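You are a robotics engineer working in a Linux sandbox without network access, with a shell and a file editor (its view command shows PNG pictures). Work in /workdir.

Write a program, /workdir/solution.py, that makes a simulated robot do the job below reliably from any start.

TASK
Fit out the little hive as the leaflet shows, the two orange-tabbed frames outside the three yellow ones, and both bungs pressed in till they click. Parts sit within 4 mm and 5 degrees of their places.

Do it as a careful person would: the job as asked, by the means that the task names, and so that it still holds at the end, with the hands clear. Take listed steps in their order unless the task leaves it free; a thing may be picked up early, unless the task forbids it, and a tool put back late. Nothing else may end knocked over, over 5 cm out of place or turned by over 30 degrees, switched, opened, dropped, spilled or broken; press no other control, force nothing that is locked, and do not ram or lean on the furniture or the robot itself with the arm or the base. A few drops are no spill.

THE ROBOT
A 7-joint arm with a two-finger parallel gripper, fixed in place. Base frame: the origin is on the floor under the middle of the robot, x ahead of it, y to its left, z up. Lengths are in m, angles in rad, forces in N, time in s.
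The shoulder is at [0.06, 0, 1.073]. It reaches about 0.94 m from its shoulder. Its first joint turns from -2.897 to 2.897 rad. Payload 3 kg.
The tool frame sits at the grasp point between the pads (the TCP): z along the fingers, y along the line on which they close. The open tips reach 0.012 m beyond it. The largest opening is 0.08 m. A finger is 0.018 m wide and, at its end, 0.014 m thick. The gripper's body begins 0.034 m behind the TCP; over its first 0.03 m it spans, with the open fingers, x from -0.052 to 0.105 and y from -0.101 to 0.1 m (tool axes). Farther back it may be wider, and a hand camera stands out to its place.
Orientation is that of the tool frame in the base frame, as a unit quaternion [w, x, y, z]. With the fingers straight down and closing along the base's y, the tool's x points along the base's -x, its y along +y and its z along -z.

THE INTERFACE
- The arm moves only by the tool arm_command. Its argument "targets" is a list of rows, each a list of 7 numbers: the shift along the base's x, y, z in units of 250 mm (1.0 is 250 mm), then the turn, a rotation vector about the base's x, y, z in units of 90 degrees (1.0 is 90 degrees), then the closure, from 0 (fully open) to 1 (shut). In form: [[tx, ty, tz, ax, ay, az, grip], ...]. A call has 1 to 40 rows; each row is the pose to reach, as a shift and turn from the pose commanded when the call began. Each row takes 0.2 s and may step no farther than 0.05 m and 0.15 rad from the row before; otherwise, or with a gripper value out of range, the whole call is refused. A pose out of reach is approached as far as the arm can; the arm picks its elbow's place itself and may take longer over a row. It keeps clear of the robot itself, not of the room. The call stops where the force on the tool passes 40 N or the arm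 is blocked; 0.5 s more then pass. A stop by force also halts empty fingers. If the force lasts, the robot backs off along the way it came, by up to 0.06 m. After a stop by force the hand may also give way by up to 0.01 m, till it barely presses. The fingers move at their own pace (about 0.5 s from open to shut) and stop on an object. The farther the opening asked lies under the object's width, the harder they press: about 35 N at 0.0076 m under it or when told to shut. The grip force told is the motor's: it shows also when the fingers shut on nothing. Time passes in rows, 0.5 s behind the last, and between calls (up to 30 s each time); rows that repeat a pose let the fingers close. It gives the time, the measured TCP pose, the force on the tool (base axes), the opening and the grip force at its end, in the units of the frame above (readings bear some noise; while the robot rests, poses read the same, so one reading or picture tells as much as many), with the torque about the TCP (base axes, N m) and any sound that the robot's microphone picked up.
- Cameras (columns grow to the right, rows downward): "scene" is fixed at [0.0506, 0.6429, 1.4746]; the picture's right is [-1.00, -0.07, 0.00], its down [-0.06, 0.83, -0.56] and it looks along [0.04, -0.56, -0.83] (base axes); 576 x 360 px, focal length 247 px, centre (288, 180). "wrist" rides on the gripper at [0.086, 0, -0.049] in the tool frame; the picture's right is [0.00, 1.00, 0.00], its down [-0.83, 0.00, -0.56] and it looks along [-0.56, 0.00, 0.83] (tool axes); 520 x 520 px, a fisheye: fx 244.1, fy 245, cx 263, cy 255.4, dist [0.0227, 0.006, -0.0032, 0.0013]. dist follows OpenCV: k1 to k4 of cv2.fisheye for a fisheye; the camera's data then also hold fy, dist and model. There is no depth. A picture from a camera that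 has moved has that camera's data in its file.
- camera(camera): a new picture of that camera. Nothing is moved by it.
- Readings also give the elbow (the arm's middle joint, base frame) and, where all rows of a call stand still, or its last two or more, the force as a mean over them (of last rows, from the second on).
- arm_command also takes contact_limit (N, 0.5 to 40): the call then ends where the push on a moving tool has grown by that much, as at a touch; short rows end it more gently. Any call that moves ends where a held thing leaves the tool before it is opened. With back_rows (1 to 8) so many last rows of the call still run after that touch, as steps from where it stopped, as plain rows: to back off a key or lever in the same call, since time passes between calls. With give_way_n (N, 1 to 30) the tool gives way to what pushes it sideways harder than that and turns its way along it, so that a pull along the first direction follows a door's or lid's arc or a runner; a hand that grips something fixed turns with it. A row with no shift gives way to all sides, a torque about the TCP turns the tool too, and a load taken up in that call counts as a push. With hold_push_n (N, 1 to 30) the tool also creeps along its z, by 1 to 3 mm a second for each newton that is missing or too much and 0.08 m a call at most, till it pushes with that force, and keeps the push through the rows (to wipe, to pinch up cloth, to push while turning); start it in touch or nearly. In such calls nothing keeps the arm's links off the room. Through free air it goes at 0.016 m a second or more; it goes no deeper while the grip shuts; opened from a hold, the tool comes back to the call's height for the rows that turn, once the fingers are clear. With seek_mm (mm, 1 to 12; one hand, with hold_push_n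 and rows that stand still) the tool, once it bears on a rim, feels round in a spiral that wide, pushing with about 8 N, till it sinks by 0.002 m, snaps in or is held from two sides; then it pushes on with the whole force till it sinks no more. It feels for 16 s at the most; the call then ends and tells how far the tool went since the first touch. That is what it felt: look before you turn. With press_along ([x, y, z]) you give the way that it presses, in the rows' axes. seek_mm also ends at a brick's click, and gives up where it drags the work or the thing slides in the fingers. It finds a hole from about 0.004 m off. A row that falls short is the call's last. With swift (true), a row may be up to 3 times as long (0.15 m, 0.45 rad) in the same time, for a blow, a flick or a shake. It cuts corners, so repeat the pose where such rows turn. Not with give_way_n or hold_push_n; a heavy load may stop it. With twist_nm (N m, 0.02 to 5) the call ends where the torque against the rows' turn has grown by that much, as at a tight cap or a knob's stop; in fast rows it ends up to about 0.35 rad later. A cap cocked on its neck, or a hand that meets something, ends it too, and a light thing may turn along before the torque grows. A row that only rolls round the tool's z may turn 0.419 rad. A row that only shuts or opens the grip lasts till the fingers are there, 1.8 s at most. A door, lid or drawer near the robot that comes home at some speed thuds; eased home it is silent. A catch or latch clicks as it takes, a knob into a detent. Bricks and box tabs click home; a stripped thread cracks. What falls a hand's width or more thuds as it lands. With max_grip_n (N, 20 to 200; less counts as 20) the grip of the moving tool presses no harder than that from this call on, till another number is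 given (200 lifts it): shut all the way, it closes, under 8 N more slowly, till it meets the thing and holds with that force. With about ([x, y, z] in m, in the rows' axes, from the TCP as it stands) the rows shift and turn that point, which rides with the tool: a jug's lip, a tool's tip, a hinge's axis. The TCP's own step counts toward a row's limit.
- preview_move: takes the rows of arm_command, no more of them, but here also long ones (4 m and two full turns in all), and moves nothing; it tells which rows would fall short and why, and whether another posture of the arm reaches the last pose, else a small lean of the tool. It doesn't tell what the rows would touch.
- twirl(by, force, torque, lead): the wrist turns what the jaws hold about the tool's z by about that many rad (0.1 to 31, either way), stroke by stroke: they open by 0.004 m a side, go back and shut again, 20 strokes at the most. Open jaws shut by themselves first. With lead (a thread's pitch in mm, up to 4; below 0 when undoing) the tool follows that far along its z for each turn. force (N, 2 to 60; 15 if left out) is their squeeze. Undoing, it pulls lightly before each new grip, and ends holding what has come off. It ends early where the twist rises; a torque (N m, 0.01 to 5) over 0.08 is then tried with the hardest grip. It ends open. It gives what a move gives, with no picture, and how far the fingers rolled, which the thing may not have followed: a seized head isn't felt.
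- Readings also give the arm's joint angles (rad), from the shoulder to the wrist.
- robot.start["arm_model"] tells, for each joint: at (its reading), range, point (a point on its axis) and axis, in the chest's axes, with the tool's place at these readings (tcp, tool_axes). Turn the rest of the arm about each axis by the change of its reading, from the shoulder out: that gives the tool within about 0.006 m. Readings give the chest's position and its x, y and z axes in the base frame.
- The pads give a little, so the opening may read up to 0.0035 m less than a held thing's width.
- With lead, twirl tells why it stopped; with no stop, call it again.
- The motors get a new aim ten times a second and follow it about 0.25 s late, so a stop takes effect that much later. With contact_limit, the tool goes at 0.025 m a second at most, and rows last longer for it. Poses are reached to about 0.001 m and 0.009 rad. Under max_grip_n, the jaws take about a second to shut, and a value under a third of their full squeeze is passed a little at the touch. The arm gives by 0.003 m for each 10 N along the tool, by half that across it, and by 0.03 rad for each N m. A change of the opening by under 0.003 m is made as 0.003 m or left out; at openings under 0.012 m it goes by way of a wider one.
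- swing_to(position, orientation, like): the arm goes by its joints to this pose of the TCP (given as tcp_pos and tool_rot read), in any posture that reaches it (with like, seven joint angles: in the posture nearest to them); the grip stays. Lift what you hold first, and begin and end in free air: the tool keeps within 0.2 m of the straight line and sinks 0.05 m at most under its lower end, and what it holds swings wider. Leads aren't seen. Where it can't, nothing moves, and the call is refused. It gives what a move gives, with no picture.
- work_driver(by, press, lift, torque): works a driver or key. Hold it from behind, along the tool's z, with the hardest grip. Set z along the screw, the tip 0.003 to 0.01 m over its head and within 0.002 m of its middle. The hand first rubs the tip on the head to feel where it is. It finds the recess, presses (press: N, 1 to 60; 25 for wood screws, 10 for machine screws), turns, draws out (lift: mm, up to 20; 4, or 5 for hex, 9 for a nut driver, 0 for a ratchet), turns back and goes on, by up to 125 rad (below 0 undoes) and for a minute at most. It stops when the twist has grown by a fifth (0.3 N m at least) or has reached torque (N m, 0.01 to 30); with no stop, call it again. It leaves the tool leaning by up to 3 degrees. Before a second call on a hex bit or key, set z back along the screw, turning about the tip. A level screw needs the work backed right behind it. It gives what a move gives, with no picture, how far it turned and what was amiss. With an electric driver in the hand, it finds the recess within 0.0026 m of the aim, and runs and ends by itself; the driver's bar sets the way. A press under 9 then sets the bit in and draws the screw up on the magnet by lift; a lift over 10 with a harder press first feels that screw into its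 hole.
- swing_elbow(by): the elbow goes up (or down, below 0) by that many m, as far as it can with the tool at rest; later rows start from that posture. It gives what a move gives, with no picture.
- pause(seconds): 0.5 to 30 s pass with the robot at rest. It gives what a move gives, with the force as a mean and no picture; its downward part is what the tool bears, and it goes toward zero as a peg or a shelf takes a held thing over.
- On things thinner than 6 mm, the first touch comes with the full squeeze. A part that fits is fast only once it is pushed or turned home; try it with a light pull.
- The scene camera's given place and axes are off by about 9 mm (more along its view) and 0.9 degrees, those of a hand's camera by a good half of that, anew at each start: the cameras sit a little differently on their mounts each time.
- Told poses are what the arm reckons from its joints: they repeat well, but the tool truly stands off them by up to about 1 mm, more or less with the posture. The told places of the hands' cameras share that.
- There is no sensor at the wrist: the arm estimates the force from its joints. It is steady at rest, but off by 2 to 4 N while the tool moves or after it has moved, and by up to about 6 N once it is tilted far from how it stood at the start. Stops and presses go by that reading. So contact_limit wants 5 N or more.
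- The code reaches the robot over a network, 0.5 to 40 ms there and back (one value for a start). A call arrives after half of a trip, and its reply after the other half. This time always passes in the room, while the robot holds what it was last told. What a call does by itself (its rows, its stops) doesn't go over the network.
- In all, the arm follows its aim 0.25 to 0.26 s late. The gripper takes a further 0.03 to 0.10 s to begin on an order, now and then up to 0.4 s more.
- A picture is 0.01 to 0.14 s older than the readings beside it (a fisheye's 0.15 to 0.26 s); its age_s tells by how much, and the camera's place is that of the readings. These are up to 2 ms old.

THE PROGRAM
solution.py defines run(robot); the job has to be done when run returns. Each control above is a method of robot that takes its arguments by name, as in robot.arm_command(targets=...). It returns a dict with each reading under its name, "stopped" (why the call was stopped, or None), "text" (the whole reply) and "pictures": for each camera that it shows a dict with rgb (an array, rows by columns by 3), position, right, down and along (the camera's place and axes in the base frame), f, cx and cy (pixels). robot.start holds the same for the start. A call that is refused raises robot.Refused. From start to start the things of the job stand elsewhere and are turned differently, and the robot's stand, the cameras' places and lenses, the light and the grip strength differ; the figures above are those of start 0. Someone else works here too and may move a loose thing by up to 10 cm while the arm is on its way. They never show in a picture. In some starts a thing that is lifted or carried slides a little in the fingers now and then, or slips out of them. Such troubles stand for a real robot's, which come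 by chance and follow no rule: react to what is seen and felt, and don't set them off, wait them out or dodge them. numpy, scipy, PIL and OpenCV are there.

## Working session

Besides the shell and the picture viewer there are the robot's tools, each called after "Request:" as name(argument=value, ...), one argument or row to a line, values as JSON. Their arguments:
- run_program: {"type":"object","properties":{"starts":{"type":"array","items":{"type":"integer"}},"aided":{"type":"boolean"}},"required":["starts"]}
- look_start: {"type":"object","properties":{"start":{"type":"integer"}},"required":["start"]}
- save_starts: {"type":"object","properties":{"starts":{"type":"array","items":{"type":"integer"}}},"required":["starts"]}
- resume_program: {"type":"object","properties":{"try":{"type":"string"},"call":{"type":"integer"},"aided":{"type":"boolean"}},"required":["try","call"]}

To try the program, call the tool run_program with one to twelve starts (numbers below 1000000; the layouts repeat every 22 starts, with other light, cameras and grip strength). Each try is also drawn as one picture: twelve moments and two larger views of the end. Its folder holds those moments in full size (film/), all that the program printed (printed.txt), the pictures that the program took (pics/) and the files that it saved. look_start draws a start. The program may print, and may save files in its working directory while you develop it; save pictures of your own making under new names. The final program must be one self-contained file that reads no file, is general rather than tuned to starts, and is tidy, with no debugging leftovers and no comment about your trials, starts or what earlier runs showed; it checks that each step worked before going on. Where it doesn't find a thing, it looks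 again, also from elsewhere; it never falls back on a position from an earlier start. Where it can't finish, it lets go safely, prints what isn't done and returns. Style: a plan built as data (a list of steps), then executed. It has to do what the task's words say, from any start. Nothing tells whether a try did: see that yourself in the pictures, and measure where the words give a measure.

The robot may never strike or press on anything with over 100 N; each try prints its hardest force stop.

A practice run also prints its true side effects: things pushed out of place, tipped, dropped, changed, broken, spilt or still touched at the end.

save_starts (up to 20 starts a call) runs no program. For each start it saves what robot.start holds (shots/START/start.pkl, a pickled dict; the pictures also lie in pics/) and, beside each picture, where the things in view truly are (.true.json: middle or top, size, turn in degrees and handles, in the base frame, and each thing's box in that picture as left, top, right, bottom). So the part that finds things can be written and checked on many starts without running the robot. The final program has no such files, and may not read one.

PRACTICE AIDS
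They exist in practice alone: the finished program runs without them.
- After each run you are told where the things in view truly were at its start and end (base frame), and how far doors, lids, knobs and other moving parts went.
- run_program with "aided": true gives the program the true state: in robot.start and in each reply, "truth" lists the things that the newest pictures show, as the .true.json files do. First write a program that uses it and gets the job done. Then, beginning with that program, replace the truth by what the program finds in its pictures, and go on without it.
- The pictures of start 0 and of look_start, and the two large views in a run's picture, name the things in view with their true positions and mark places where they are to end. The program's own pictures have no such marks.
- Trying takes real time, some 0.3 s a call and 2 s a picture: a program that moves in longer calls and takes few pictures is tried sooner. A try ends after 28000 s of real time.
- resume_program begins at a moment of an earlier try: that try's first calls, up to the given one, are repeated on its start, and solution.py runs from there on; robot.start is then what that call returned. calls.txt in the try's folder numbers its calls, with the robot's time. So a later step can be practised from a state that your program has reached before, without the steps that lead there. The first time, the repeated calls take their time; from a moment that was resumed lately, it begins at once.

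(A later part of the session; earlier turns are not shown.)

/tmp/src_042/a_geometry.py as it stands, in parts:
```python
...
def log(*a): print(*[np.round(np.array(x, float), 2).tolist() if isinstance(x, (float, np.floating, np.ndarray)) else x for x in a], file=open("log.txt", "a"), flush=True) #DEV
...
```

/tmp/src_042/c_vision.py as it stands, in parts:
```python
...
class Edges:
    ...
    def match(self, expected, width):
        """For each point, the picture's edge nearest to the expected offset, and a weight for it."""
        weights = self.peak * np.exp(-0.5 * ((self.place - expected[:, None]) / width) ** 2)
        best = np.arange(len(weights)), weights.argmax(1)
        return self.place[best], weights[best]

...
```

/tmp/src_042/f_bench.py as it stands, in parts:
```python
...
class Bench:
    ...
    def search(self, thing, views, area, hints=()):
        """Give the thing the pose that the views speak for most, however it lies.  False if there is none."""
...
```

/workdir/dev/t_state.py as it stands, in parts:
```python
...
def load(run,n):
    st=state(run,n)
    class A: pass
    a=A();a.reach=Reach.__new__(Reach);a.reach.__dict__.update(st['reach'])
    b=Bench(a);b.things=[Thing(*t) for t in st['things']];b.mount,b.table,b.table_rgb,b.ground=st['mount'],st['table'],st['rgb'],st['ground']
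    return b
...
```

Request:
run_program(
  starts=[91,92,93,94,95,96,97,98,99,100],
)

```text
start 91: the program ran to its end; ended at 676 s after 341 calls; force stops 0; side effects: none; picture: runs/042_start91/film.png
truly, at the start (base frame, m): hive box middle [0.751, 0.115, 0.805], turned 8.0 degrees; full comb frame middle [0.755, -0.174, 0.797], turned -90.0 degrees; wax sheet frame middle [0.755, -0.06, 0.797], turned -90.0 degrees; wax sheet frame middle [0.755, -0.136, 0.797], turned -90.0 degrees; wax sheet frame middle [0.755, -0.25, 0.797], turned -90.0 degrees; full comb frame middle [0.755, -0.212, 0.797], turned -90.0 degrees; queen excluder grid middle [0.755, -0.098, 0.794], turned -90.0 degrees; green feeder middle [0.63, -0.141, 0.766], turned 35.0 degrees; cork float middle [0.535, -0.27, 0.763], turned -157.0 degrees; entrance gate middle [0.539, 0.174, 0.752], turned -11.0 degrees; crown board middle [0.555, 0.471, 0.754], turned 77.0 degrees; hive roof middle [0.746, 0.448, 0.777], turned -91.0 degrees; red bung middle [0.482, 0.064, 0.751], turned -96.0 degrees; red bung middle [0.532, -0.025, 0.751], turned -148.0 degrees
truly, at the end (base frame, m): hive box middle [0.753, 0.116, 0.805], turned 8.0 degrees; entrance gate middle [0.761, 0.049, 0.787], turned 8.0 degrees; hive roof middle [0.749, 0.132, 0.896], turned -172.0 degrees; hive leaflet middle [0.977, 0.456, 0.873], turned -94.0 degrees
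The hive is fitted out.

start 92: the program ran to its end; ended at 743 s after 366 calls; force stops 0; side effects: none; picture: runs/042_start92/film.png
truly, at the start (base frame, m): hive box middle [0.686, 0.118, 0.805], turned 177.0 degrees; full comb frame middle [0.705, -0.124, 0.797], turned -90.0 degrees; wax sheet frame middle [0.705, -0.01, 0.797], turned -90.0 degrees; wax sheet frame middle [0.705, -0.086, 0.797], turned -90.0 degrees; wax sheet frame middle [0.705, -0.2, 0.797], turned -90.0 degrees; full comb frame middle [0.705, -0.162, 0.797], turned -90.0 degrees; queen excluder grid middle [0.705, -0.048, 0.794], turned -90.0 degrees; green feeder middle [0.553, -0.052, 0.766], turned 117.0 degrees; cork float middle [0.549, -0.153, 0.763], turned 121.0 degrees; entrance gate middle [0.502, 0.275, 0.752], turned 12.0 degrees; crown board middle [0.512, 0.481, 0.754], turned -94.0 degrees; hive roof middle [0.713, 0.544, 0.777], turned -76.0 degrees; red bung middle [0.656, 0.273, 0.751], turned 111.0 degrees; red bung middle [0.595, 0.285, 0.751], turned 163.0 degrees
truly, at the end (base frame, m): hive box middle [0.685, 0.118, 0.805], turned 177.0 degrees; hive roof middle [0.685, 0.102, 0.896], turned -3.0 degrees; hive leaflet middle [0.978, 0.372, 0.873], turned -97.0 degrees
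The hive is fitted out.

start 93: the program ran to its end; ended at 720 s after 358 calls; force stops 0; side effects: none; picture: runs/042_start93/film.png
truly, at the start (base frame, m): hive box middle [0.673, 0.307, 0.805], turned -90.0 degrees; full comb frame middle [0.705, -0.024, 0.797], turned -90.0 degrees; wax sheet frame middle [0.705, 0.09, 0.797], turned -90.0 degrees; wax sheet frame middle [0.705, 0.014, 0.797], turned -90.0 degrees; wax sheet frame middle [0.705, -0.1, 0.797], turned -90.0 degrees; full comb frame middle [0.705, -0.062, 0.797], turned -90.0 degrees; queen excluder grid middle [0.705, 0.052, 0.794], turned -90.0 degrees; green feeder middle [0.572, -0.105, 0.766], turned -164.0 degrees; cork float middle [0.592, 0.117, 0.763], turned -144.0 degrees; entrance gate middle [0.517, 0.139, 0.749], turned -112.0 degrees; crown board middle [0.51, 0.597, 0.754], turned 83.0 degrees; hive roof middle [0.719, 0.619, 0.777], turned -97.0 degrees; red bung middle [0.471, 0.025, 0.751], turned -23.0 degrees; red bung middle [0.448, 0.298, 0.751], turned 22.0 degrees
truly, at the end (base frame, m): hive box middle [0.674, 0.306, 0.805], turned -90.0 degrees; entrance gate middle [0.607, 0.305, 0.787], turned -90.0 degrees; hive roof middle [0.69, 0.306, 0.896], turned -90.0 degrees; hive leaflet middle [0.985, 0.457, 0.873], turned -95.0 degrees
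The hive is fitted out.

start 94: the program ran to its end; ended at 751 s after 362 calls; force stops 0; side effects: none; picture: runs/042_start94/film.png
truly, at the start (base frame, m): hive box middle [0.695, 0.145, 0.805], turned -164.0 degrees; full comb frame middle [0.705, -0.124, 0.797], turned -90.0 degrees; wax sheet frame middle [0.705, -0.01, 0.797], turned -90.0 degrees; wax sheet frame middle [0.705, -0.086, 0.797], turned -90.0 degrees; wax sheet frame middle [0.705, -0.2, 0.797], turned -90.0 degrees; full comb frame middle [0.705, -0.162, 0.797], turned -90.0 degrees; queen excluder grid middle [0.705, -0.048, 0.794], turned -90.0 degrees; green feeder middle [0.533, -0.055, 0.766], turned -174.0 degrees; cork float middle [0.58, -0.19, 0.763], turned -42.0 degrees; entrance gate middle [0.441, 0.146, 0.752], turned -10.0 degrees; crown board middle [0.504, 0.589, 0.754], turned 89.0 degrees; hive roof middle [0.713, 0.496, 0.777], turned 74.0 degrees; red bung middle [0.49, 0.394, 0.751], turned -1.0 degrees; red bung middle [0.515, 0.342, 0.751], turned 4.0 degrees
truly, at the end (base frame, m): hive box middle [0.693, 0.144, 0.805], turned -164.0 degrees; hive roof middle [0.697, 0.129, 0.896], turned -164.0 degrees
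The hive is fitted out.

start 95: the program ran to its end; ended at 710 s after 321 calls; force stops 0; side effects: hive gate on the floor; picture: runs/042_start95/film.png
truly, at the start (base frame, m): hive box middle [0.731, 0.205, 0.805], turned -83.0 degrees; full comb frame middle [0.705, -0.074, 0.797], turned -90.0 degrees; wax sheet frame middle [0.705, 0.04, 0.797], turned -90.0 degrees; wax sheet frame middle [0.705, -0.036, 0.797], turned -90.0 degrees; wax sheet frame middle [0.705, -0.15, 0.797], turned -90.0 degrees; full comb frame middle [0.705, -0.112, 0.797], turned -90.0 degrees; queen excluder grid middle [0.705, 0.002, 0.794], turned -90.0 degrees; green feeder middle [0.524, 0.063, 0.766], turned -88.0 degrees; cork float middle [0.537, -0.067, 0.763], turned 24.0 degrees; entrance gate middle [0.488, 0.15, 0.768], turned 84.0 degrees; crown board middle [0.548, 0.485, 0.754], turned -90.0 degrees; hive roof middle [0.745, 0.504, 0.777], turned -98.0 degrees; red bung middle [0.463, 0.304, 0.751], turned 44.0 degrees; red bung middle [0.453, -0.029, 0.751], turned -132.0 degrees
truly, at the end (base frame, m): hive box middle [0.732, 0.205, 0.805], turned -83.0 degrees; full comb frame middle [0.736, 0.299, 0.813], turned 97.0 degrees; wax sheet frame middle [0.74, 0.27, 0.813], turned 97.0 degrees; wax sheet frame middle [0.743, 0.241, 0.813], turned 97.0 degrees; wax sheet frame middle [0.747, 0.212, 0.813], turned 97.0 degrees; full comb frame middle [0.749, 0.183, 0.813], turned 97.0 degrees; queen excluder grid middle [0.753, 0.159, 0.81], turned 97.0 degrees; green feeder middle [0.757, 0.124, 0.834], turned 97.0 degrees; cork float middle [0.757, 0.125, 0.835], turned 97.0 degrees; crown board middle [0.548, 0.485, 0.754],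 turned -90.0 degrees; hive roof middle [0.745, 0.504, 0.777], turned -98.0 degrees; red bung middle [0.463, 0.304, 0.751], turned 44.0 degrees; red bung middle [0.453, -0.029, 0.751], turned -132.0 degrees
gate in front of the entrance: the gate has shifted too far in the fingers
gate in front of the entrance: stopped in row 29: the held thing left the tool; the commanded pose is now the measured one
No swing: it found no way there; nothing moved
Stopped: the gate is not to be seen.
Not done: gate in front of the entrance; crown board on the hive; first bung pressed in; second bung pressed in; roof on top.

start 96: the program ran to its end; ended at 1128 s after 563 calls; force stops 0; side effects: none; picture: runs/042_start96/film.png
truly, at the start (base frame, m): hive box middle [0.788, 0.199, 0.805], turned -88.0 degrees; full comb frame middle [0.755, -0.124, 0.797], turned -90.0 degrees; wax sheet frame middle [0.755, -0.01, 0.797], turned -90.0 degrees; wax sheet frame middle [0.755, -0.086, 0.797], turned -90.0 degrees; wax sheet frame middle [0.755, -0.2, 0.797], turned -90.0 degrees; full comb frame middle [0.755, -0.162, 0.797], turned -90.0 degrees; queen excluder grid middle [0.755, -0.048, 0.794], turned -90.0 degrees; green feeder middle [0.644, -0.185, 0.766], turned -177.0 degrees; cork float middle [0.874, -0.314, 0.763], turned 21.0 degrees; entrance gate middle [0.59, 0.131, 0.752], turned -127.0 degrees; crown board middle [0.536, 0.39, 0.754], turned 84.0 degrees; hive roof middle [0.72, 0.547, 0.777], turned -92.0 degrees; red bung middle [0.589, 0.024, 0.751], turned -83.0 degrees; red bung middle [0.598, -0.054, 0.751], turned -111.0 degrees
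truly, at the end (base frame, m): hive box middle [0.787, 0.198, 0.805], turned -88.0 degrees; entrance gate middle [0.72, 0.195, 0.787], turned -88.0 degrees; hive roof middle [0.803, 0.197, 0.896], turned 92.0 degrees; hive leaflet middle [1.017, 0.333, 0.873], turned -90.0 degrees
feeder behind the grid: stopped in row 6: the held thing left the tool; the commanded pose is now the measured one
float in the feeder: stopped in row 8: the held thing left the tool; the commanded pose is now the measured one
roof on top: the fingers missed the roof
roof on top: stopped in row 10: the held thing left the tool; the commanded pose is now the measured one
The hive is fitted out.

start 97: the program ran to its end; ended at 809 s after 397 calls; force stops 0; side effects: none; picture: runs/042_start97/film.png
truly, at the start (base frame, m): hive box middle [0.716, 0.305, 0.805], turned 80.0 degrees; full comb frame middle [0.705, -0.024, 0.797], turned -90.0 degrees; wax sheet frame middle [0.705, 0.09, 0.797], turned -90.0 degrees; wax sheet frame middle [0.705, 0.014, 0.797], turned -90.0 degrees; wax sheet frame middle [0.705, -0.1, 0.797], turned -90.0 degrees; full comb frame middle [0.705, -0.062, 0.797], turned -90.0 degrees; queen excluder grid middle [0.705, 0.052, 0.794], turned -90.0 degrees; green feeder middle [0.528, 0.02, 0.766], turned -93.0 degrees; cork float middle [0.561, -0.092, 0.763], turned -165.0 degrees; entrance gate middle [0.51, 0.361, 0.752], turned -47.0 degrees; crown board middle [0.503, 0.571, 0.754], turned -86.0 degrees; hive roof middle [0.708, 0.617, 0.777], turned -78.0 degrees; red bung middle [0.565, 0.191, 0.751], turned -31.0 degrees; red bung middle [0.51, 0.118, 0.751], turned -80.0 degrees
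truly, at the end (base frame, m): hive box middle [0.716, 0.306, 0.805], turned 80.0 degrees; hive roof middle [0.701, 0.309, 0.896], turned -100.0 degrees; hive leaflet middle [0.957, 0.581, 0.873], turned -84.0 degrees
float in the feeder: the fingers missed the float
The hive is fitted out.

start 98: the program ran to its end; ended at 866 s after 440 calls; force stops 0; side effects: none; picture: runs/042_start98/film.png
truly, at the start (base frame, m): hive box middle [0.687, 0.232, 0.805], turned -127.0 degrees; full comb frame middle [0.705, -0.074, 0.797], turned -90.0 degrees; wax sheet frame middle [0.705, 0.04, 0.797], turned -90.0 degrees; wax sheet frame middle [0.705, -0.036, 0.797], turned -90.0 degrees; wax sheet frame middle [0.705, -0.15, 0.797], turned -90.0 degrees; full comb frame middle [0.705, -0.112, 0.797], turned -90.0 degrees; queen excluder grid middle [0.705, 0.002, 0.794], turned -90.0 degrees; green feeder middle [0.513, 0.032, 0.766], turned 103.0 degrees; cork float middle [0.569, -0.07, 0.763], turned 33.0 degrees; entrance gate middle [0.432, 0.153, 0.752], turned 123.0 degrees; crown board middle [0.499, 0.544, 0.754], turned -89.0 degrees; hive roof middle [0.713, 0.55, 0.777], turned -81.0 degrees; red bung middle [0.503, 0.383, 0.751], turned -56.0 degrees; red bung middle [0.501, 0.315, 0.751], turned -105.0 degrees
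truly, at the end (base frame, m): hive box middle [0.687, 0.231, 0.805], turned -127.0 degrees; hive roof middle [0.701, 0.223, 0.896], turned -127.0 degrees; hive leaflet middle [0.985, 0.411, 0.873], turned -85.0 degrees
yellow frame in slot 4: stopped in row 5: the held thing left the tool; the commanded pose is now the measured one
roof on top: the hand met something on its way to the roof
The hive is fitted out.

start 99: the program ran to its end; ended at 907 s after 456 calls; force stops 0; side effects: none; picture: runs/042_start99/film.png
truly, at the start (base frame, m): hive box middle [0.812, 0.218, 0.805], turned 8.0 degrees; full comb frame middle [0.805, -0.024, 0.797], turned -90.0 degrees; wax sheet frame middle [0.805, 0.09, 0.797], turned -90.0 degrees; wax sheet frame middle [0.805, 0.014, 0.797], turned -90.0 degrees; wax sheet frame middle [0.805, -0.1, 0.797], turned -90.0 degrees; full comb frame middle [0.805, -0.062, 0.797], turned -90.0 degrees; queen excluder grid middle [0.805, 0.052, 0.794], turned -90.0 degrees; green feeder middle [0.863, -0.196, 0.766], turned 116.0 degrees; cork float middle [0.609, -0.144, 0.763], turned 152.0 degrees; entrance gate middle [0.631, 0.057, 0.752], turned -140.0 degrees; crown board middle [0.602, 0.635, 0.754], turned -90.0 degrees; hive roof middle [0.777, 0.545, 0.777], turned -90.0 degrees; red bung middle [0.616, 0.325, 0.751], turned 52.0 degrees; red bung middle [0.586, 0.256, 0.751], turned -143.0 degrees
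truly, at the end (base frame, m): hive box middle [0.779, 0.24, 0.805], turned -6.0 degrees; entrance gate middle [0.771, 0.173, 0.787], turned -6.0 degrees; hive roof middle [0.781, 0.256, 0.896], turned 173.0 degrees; hive leaflet middle [1.0, 0.577, 0.873], turned -91.0 degrees
gate in front of the entrance: the fingers missed the gate
The hive is fitted out.

start 100: the program ran to its end; ended at 805 s after 398 calls; force stops 0; side effects: none; picture: runs/042_start100/film.png
truly, at the start (base frame, m): hive box middle [0.779, 0.223, 0.805], turned 94.0 degrees; full comb frame middle [0.755, -0.074, 0.797], turned -90.0 degrees; wax sheet frame middle [0.755, 0.04, 0.797], turned -90.0 degrees; wax sheet frame middle [0.755, -0.036, 0.797], turned -90.0 degrees; wax sheet frame middle [0.755, -0.15, 0.797], turned -90.0 degrees; full comb frame middle [0.755, -0.112, 0.797], turned -90.0 degrees; queen excluder grid middle [0.755, 0.002, 0.794], turned -90.0 degrees; green feeder middle [0.609, 0.084, 0.766], turned 21.0 degrees; cork float middle [0.586, -0.056, 0.763], turned 67.0 degrees; entrance gate middle [0.492, 0.143, 0.749], turned -2.0 degrees; crown board middle [0.574, 0.568, 0.754], turned 86.0 degrees; hive roof middle [0.764, 0.51, 0.777], turned -96.0 degrees; red bung middle [0.579, 0.207, 0.751], turned -78.0 degrees; red bung middle [0.58, 0.267, 0.751], turned 165.0 degrees
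truly, at the end (base frame, m): hive box middle [0.741, 0.221, 0.805], turned 94.0 degrees; hive roof middle [0.726, 0.22, 0.896], turned -86.0 degrees; hive leaflet middle [1.011, 0.438, 0.873], turned -82.0 degrees
crown board on the hive: the fingers missed the crown board
The hive is fitted out.
```

```bash
cd /workdir; awk '/== gate/,0' runs/042_start95/log.txt | cut -c1-220; awk '$2>385' runs/042_start95/calls.txt | head -70 | tr '\n' ';'; ls runs/042_start95/pics | wc -l; cat dev/mont.py
```

```text
== gate in front of the entrance 401.4
  way gate True False 21.01 7.5 15.0 31.0 [676.21, 198.05, 753.6] 2.5 True
   confirm gate 0.46 0.92 [1.4, 0.3, 0.0, 0.1, -0.6, -2.0]
   grip 16.0 33.7 [0.3, 0.2, -0.9, 0.0, -0.1, -0.1]
   in hand [0.69, 0.69] [-4.1, -0.1, -0.2, 0.5, 9.0, 0.2]
   confirm hive 0.61 0.79 [0.2, 0.1, 0.0, 0.0, 0.0, -0.0]
  TROUBLE the gate has shifted too far in the fingers
   in hand [0.67, 0.66] [2.8, 0.1, 1.3, -0.3, -2.5, 0.1]
   stop: stopped in row 11: the force on the tool changed by as much as was asked; the commanded pose now lies on the row's line, as far along as the tool got [] [-1.5, -0.7, 0.9] [0.23, -0.29, -0.08]
   search gate [211.95, 211.73, 211.51, 211.51, 211.2, 210.98, 65.35, 63.27] [[490.0, 148.0, 767.0]]
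   seen gate 0.55 0.91 [489.82, 148.37, 767.0] 21.63
  way gate True False 26.63 7.5 15.0 31.0 [676.33, 197.82, 753.6] 2.5 True
   confirm gate 0.59 0.89 [-0.1, -0.0, 0.0, 0.0, 0.2, 0.5]
   grip 16.0 34.0 [0.5, 0.0, -0.3, 0.0, 0.2, -0.0]
   stop: stopped in row 29: the held thing left the tool; the commanded pose is now the measured one ['heard: thud'] [-0.9, -0.1, 0.3] [0.26, -0.12, -0.32]
  TROUBLE stopped in row 29: the held thing left the tool; the commanded pose is now the measured one
   stop: None ['heard: thud, thud'] [0.2, 0.7, 0.7] [0.28, -0.14, -0.22]
   search gate [16.66, 13.72, 12.07, 11.31, 10.68, 9.86, 6.33, 5.83] [[748.0, 271.0, 807.0]]
   seen gate 0.45 0.11 [748.6, 273.53, 808.12] 82.98
   search gate [8.2, 3.1, 3.07, 2.16, 1.85, 1.48, 0.77, 0.61] [[708.0, 301.0, 885.0]]
   seen gate 0.27 0.31 [707.4, 301.89, 883.04] 87.35
   search gate [36.45, 33.07, 31.87, 28.75, 22.89, 21.63, 21.36, 16.56] [[997.0, 329.0, 773.0]]
   seen gate 0.36 0.2 [996.01, 330.24, 774.25] 62.01
   search gate [4.39, 1.64, 0.75, 0.54, 0.49, 0.46, 0.24, 0.15] [[498.0, 156.0, 756.0]]
   seen gate 0.3 0.0 [498.33, 156.17, 754.7] 13.03
172 388.1 s arm_command;173 388.1 s camera;174 389.1 s arm_command;175 390.0 s arm_command;176 392.3 s arm_command;177 397.2 s arm_command;178 398.7 s arm_command;179 400.1 s arm_command;180 401.4 s arm_command;181 401.4 s camera;182 402.9 s arm_command;183 406.0 s swing_to;184 407.7 s arm_command;185 407.7 s camera;186 408.9 s arm_command;187 409.8 s arm_command;188 414.5 s arm_command;189 417.6 s arm_command;190 419.5 s arm_command;191 428.0 s arm_command;192 429.9 s arm_command;193 429.9 s camera;194 438.4 s arm_command;195 438.4 s camera;196 439.6 s arm_command;197 440.5 s arm_command;198 443.6 s arm_command;199 452.1 s arm_command;200 454.8 s arm_command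;201 456.3 s arm_command;202 457.6 s arm_command;203 459.3 s arm_command;204 460.4 s arm_command;205 461.4 s arm_command;206 464.4 s swing_to;207 466.0 s arm_command;208 466.0 s camera;209 469.1 s swing_to;210 470.6 s arm_command;211 470.6 s camera;212 473.5 s swing_to;213 475.0 s arm_command;214 475.0 s camera;215 477.9 s swing_to;216 479.4 s arm_command;217 479.4 s camera;218 489.4 s swing_to;219 491.2 s arm_command;220 491.2 s camera;221 492.2 s arm_command;222 494.9 s swing_to;223 496.7 s arm_command;224 496.7 s camera;225 500.4 s arm_command;226 500.4 s camera;227 501.4 s arm_command;228 502.3 s arm_command;229 506.8 s arm_command;230 509.9 s arm_command;231 511.4 s arm_command;232 517.6 s arm_command;233 518.9 s arm_command;234 522.1 s arm_command;235 522.1 s camera;236 523.0 s arm_command;237 525.8 s swing_to;238 527.5 s arm_command;239 527.5 s camera;240 528.4 s arm_command;241 531.2 s swing_to;144
import sys,glob
from PIL import Image,ImageDraw
run=sys.argv[1]; fs=sorted(glob.glob(f'runs/{run}*/pics/*wrist.png'))
idx=eval(sys.argv[2]) if len(sys.argv)>2 else range(len(fs))
idx=[i for i in idx if i<len(fs)]
cols=int(sys.argv[3]) if len(sys.argv)>3 else 4
im=Image.new('RGB',(520*cols,520*((len(idx)+cols-1)//cols)))
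for i,k in enumerate(idx):
    t=Image.open(fs[k]).convert('RGB').rotate(180); ImageDraw.Draw(t).text((3,3),f'{k}:'+fs[k].split('/')[-1][:3],fill=(255,255,0))
    im.paste(t,((i%cols)*520,(i//cols)*520))
im.save('dev/m.png'); print(len(fs))
```

```bash
cd /workdir; ls runs/042_start95/pics | grep png | sed -n 34,52p | tr '\n' ' '; awk '$4=="camera"{n++; if ($2>400 && $2<530) print n, $0}' runs/042_start95/calls.txt | tr '\n' ';'; python3 dev/mont.py 042_start95 '[36,37,38,39,44,45]' 3
```

```text
202_wrist.png 211_wrist.png 215_wrist.png 224_wrist.png 227_wrist.png 241_wrist.png 244_wrist.png 247_wrist.png 250_wrist.png 254_wrist.png 258_wrist.png 260_wrist.png 270_wrist.png 274_wrist.png 278_wrist.png 282_wrist.png 286_wrist.png 290_wrist.png 292_wrist.png 33 181 401.4 s camera;34 185 407.7 s camera;35 193 429.9 s camera;36 195 438.4 s camera;37 208 466.0 s camera;38 211 470.6 s camera;39 214 475.0 s camera;40 217 479.4 s camera;41 220 491.2 s camera;42 224 496.7 s camera;43 226 500.4 s camera;44 235 522.1 s camera;45 239 527.5 s camera;71
```

View /workdir/runs/042_start95/film.png

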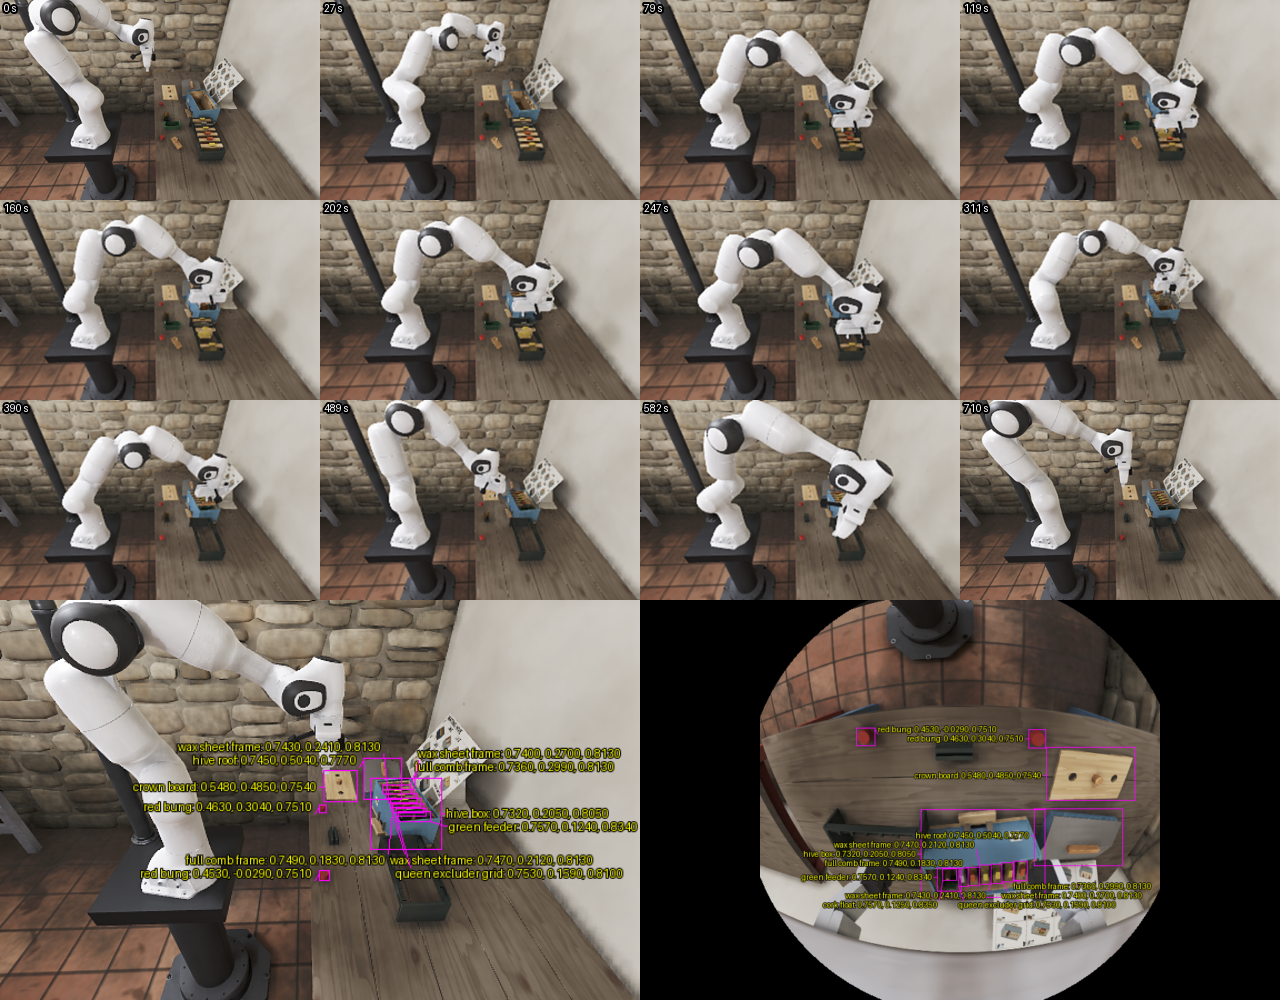

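```bash
cd /workdir; python3 - <<'E'
import json,glob,numpy as np
for f in sorted(glob.glob('runs/042_start95/pics/*wrist.json'))[27:48]:
    j=json.load(open(f));print(f.split('/')[-1],np.round(j['position'],3),np.round(j['along'],2))
E
grep -h "held thing left" runs/0{24,25,29,35,39,42}_start*/printed.txt | sed -E 's/: stopped in row ([0-9]+).*/ \1/' | sort | tr '\n' ';'; cat runs/042_start95/calls.txt | head -3
```

```text
169_wrist.json [0.739 0.245 0.952] [ 0.08 -0.56 -0.82]
174_wrist.json [0.39  0.059 0.952] [ 0.56  0.02 -0.83]
182_wrist.json [0.886 0.14  0.99 ] [-0.56 -0.07 -0.82]
190_wrist.json [0.89  0.142 0.948] [-0.6  -0.07 -0.8 ]
195_wrist.json [ 0.456 -0.102  0.952] [ 0.51  0.23 -0.83]
202_wrist.json [0.765 0.04  0.979] [-0.07  0.56 -0.83]
211_wrist.json [0.765 0.036 0.952] [-0.06  0.56 -0.82]
215_wrist.json [0.439 0.16  0.985] [ 0.22 -0.09 -0.97]
224_wrist.json [0.732 0.204 1.011] [-0.44 -0.05 -0.89]
227_wrist.json [0.425 0.163 1.013] [ 0.37 -0.11 -0.92]
241_wrist.json [0.525 0.226 1.008] [-0.25 -0.51 -0.83]
244_wrist.json [0.41  0.187 1.008] [ 0.51 -0.25 -0.82]
247_wrist.json [0.45  0.072 1.008] [ 0.24  0.5  -0.83]
250_wrist.json [0.566 0.112 1.008] [-0.51  0.24 -0.83]
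254_wrist.json [0.461 0.1   0.951] [ 0.28  0.49 -0.83]
258_wrist.json [0.439 0.176 0.952] [ 0.49 -0.28 -0.83]
260_wrist.json [0.45  0.15  0.987] [ 0.13 -0.01 -0.99]
270_wrist.json [0.675 0.136 1.043] [-0.5   0.26 -0.83]
274_wrist.json [0.559 0.099 1.043] [ 0.25  0.5  -0.83]
278_wrist.json [0.522 0.213 1.042] [ 0.5  -0.26 -0.83]
282_wrist.json [0.638 0.252 1.043] [-0.26 -0.5  -0.83]
crown board on the hive 4;crown board on the hive 5;feeder behind the grid 12;feeder behind the grid 6;feeder behind the grid 7;feeder behind the grid 8;feeder behind the grid 9;float in the feeder 8;float in the feeder 9;gate in front of the entrance 10;gate in front of the entrance 24;gate in front of the entrance 29;gate in front of the entrance 6;gate in front of the entrance 7;grid beside the frames 4;orange frame in slot 1 4;orange frame in slot 1 4;orange frame in slot 5 4;orange frame in slot 5 4;roof on top 10;roof on top 12;roof on top 4;roof on top 4;stopped in row 27: the held thing left the tool; the commanded pose is now the measured one;yellow frame in slot 3 4;yellow frame in slot 4 5;1 2.8 s swing_to
2 4.3 s arm_command
3 4.3 s camera
```

```bash
cd /workdir; python3 - <<'E'
import glob,re,pickle,numpy as np
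steps=["orange frame in slot 1","orange frame in slot 5","yellow frame in slot 2","yellow frame in slot 3","yellow frame in slot 4","grid beside","feeder behind","float in","gate in","crown board on","first bung","second bung","roof on"]
for r in '024 025 029 035 039 041 042'.split():
  for d in sorted(glob.glob(f'runs/{r}_start*')):
    try: L=open(d+'/log.txt').read().splitlines()
    except OSError: continue
    n=0
    for i,l in enumerate(L):
        if l.startswith('=='): n=[k for k,s in enumerate(steps) if s in l][0]
        if l.startswith('  way'): way=l
        if 'TROUBLE' in l and ('left the tool' in l or 'slipped' in l):
            seen=next((m for m in L[i:i+8] if m.strip().startswith('seen')),'')
            name=re.match(r'  way (.*?) (True|False)',way).group(1)
            try:
                st=pickle.load(open(f'{d}/state{n}.pkl','rb'));P=[p[:3,3] for nm,p,f in st['things'] if nm==name and not f]
                q=np.array(eval(re.search(r'\[.*?\]',seen).group(0)));dist=min(np.linalg.norm(p[:2]*1000-q[:2]) for p in P)
            except Exception as e: dist=-1
            print(d[5:],name,re.search(r'row \d+|slipped',l).group(0),'moved %.0f'%dist,seen.strip()[-45:],'| grip',[m for m in L[:i] if m.startswith('   grip')][-1][8:18])
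E
```

```text
024_start44 float row 9 moved 7 float 0.64 0.93 [563.98, -116.35, 762.65] 0.0 | grip 11.1 33.8 
024_start47 crown board row 4 moved 2  board 0.83 0.92 [553.85, 469.55, 754.11] 0.0 | grip 23.2 31.2 
024_start51 orange frame row 4 moved 1 e frame 0.54 0.92 [705.39, -74.9, 797.08] 0.0 | grip 29.7 33.7 
024_start51 yellow frame row 4 moved 3  frame 0.63 0.86 [703.07, -37.24, 797.08] 0.0 | grip 29.2 34.3 
025_start52 feeder row 12 moved 60 eder 0.57 0.92 [595.45, -220.46, 761.73] 90.0 | grip 23.0 37.2 
025_start52 feeder row 8 moved 140 eder 0.61 0.89 [508.23, -154.32, 761.73] 90.0 | grip 6.4 37.1 [
025_start55 hive row 7 moved -1  | grip 10.9 41.7 
025_start56 crown board row 5 moved 4  board 0.87 0.91 [573.22, 564.93, 754.85] 0.0 | grip 22.6 44.3 
029_start65 gate row 6 moved 64 n gate 0.7 0.96 [496.52, 275.33, 752.59] 90.0 | grip 15.5 31.8 
029_start69 orange frame row 4 moved 1  frame 0.7 0.91 [753.6, -211.73, 795.01] 0.87 | grip 29.6 30.0 
029_start69 gate slipped moved 305 n gate 0.69 0.81 [771.52, 2.55, 765.6] 146.95 | grip 15.6 30.0 
035_start76 grid row 4 moved 1 seen grid 0.64 0.7 [705.08, 0.56, 793.21] 0.0 | grip 29.6 27.0 
035_start76 feeder row 7 moved 90 n feeder 0.6 0.94 [595.68, 65.29, 765.21] 0.0 | grip 23.4 26.6 
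035_start76 roof row 4 moved 56 en roof 0.8 0.67 [663.32, 520.47, 776.21] 0.0 | grip 15.8 27.1 
035_start77 orange frame row 4 moved 2  frame 0.52 0.95 [801.48, -62.07, 797.17] 0.0 | grip 29.7 34.0 
035_start79 roof row 12 moved 3 n roof 0.81 0.81 [713.19, 361.24, 776.93] 0.0 | grip 15.8 43.6 
039_start81 gate row 24 moved 139 n gate 0.57 0.94 [471.36, 24.61, 749.11] 61.0 | grip 50.5 28.8 
039_start81 gate row 10 moved 142 een gate 0.7 0.95 [437.85, 31.17, 751.9] 90.0 | grip 15.8 29.5 
039_start82 orange frame row 4 moved 2 frame 0.63 0.95 [707.64, -75.77, 796.87] 0.91 | grip 29.6 30.1 
039_start82 roof row 4 moved 77 n roof 0.78 0.84 [638.38, 538.23, 777.72] 0.0 | grip 15.9 30.0 
039_start86 feeder row 9 moved 18 feeder 0.61 0.92 [501.69, 111.64, 766.29] 0.0 | grip 23.1 39.0 
041_start89 roof row 10 moved -1 n roof 0.81 0.87 [709.64, 515.66, 776.61] 0.0 | grip 15.8 40.8 
042_start95 gate row 29 moved 308  gate 0.45 0.11 [748.6, 273.53, 808.12] 82.98 | grip 16.0 34.0 
042_start96 feeder row 6 moved 32 eder 0.64 0.98 [613.22, -185.85, 762.82] 90.0 | grip 23.0 36.9 
042_start96 float row 8 moved 287 float 0.69 0.95 [619.79, -182.02, 764.02] 0.0 | grip 11.0 37.5 
042_start96 roof row 10 moved 88 en roof 0.8 0.89 [662.89, 482.04, 778.02] 0.0 | grip 15.8 36.7 
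042_start98 yellow frame row 5 moved 3  frame 0.67 0.87 [708.43, 40.78, 797.01] 0.17 | grip 29.1 31.0 
```

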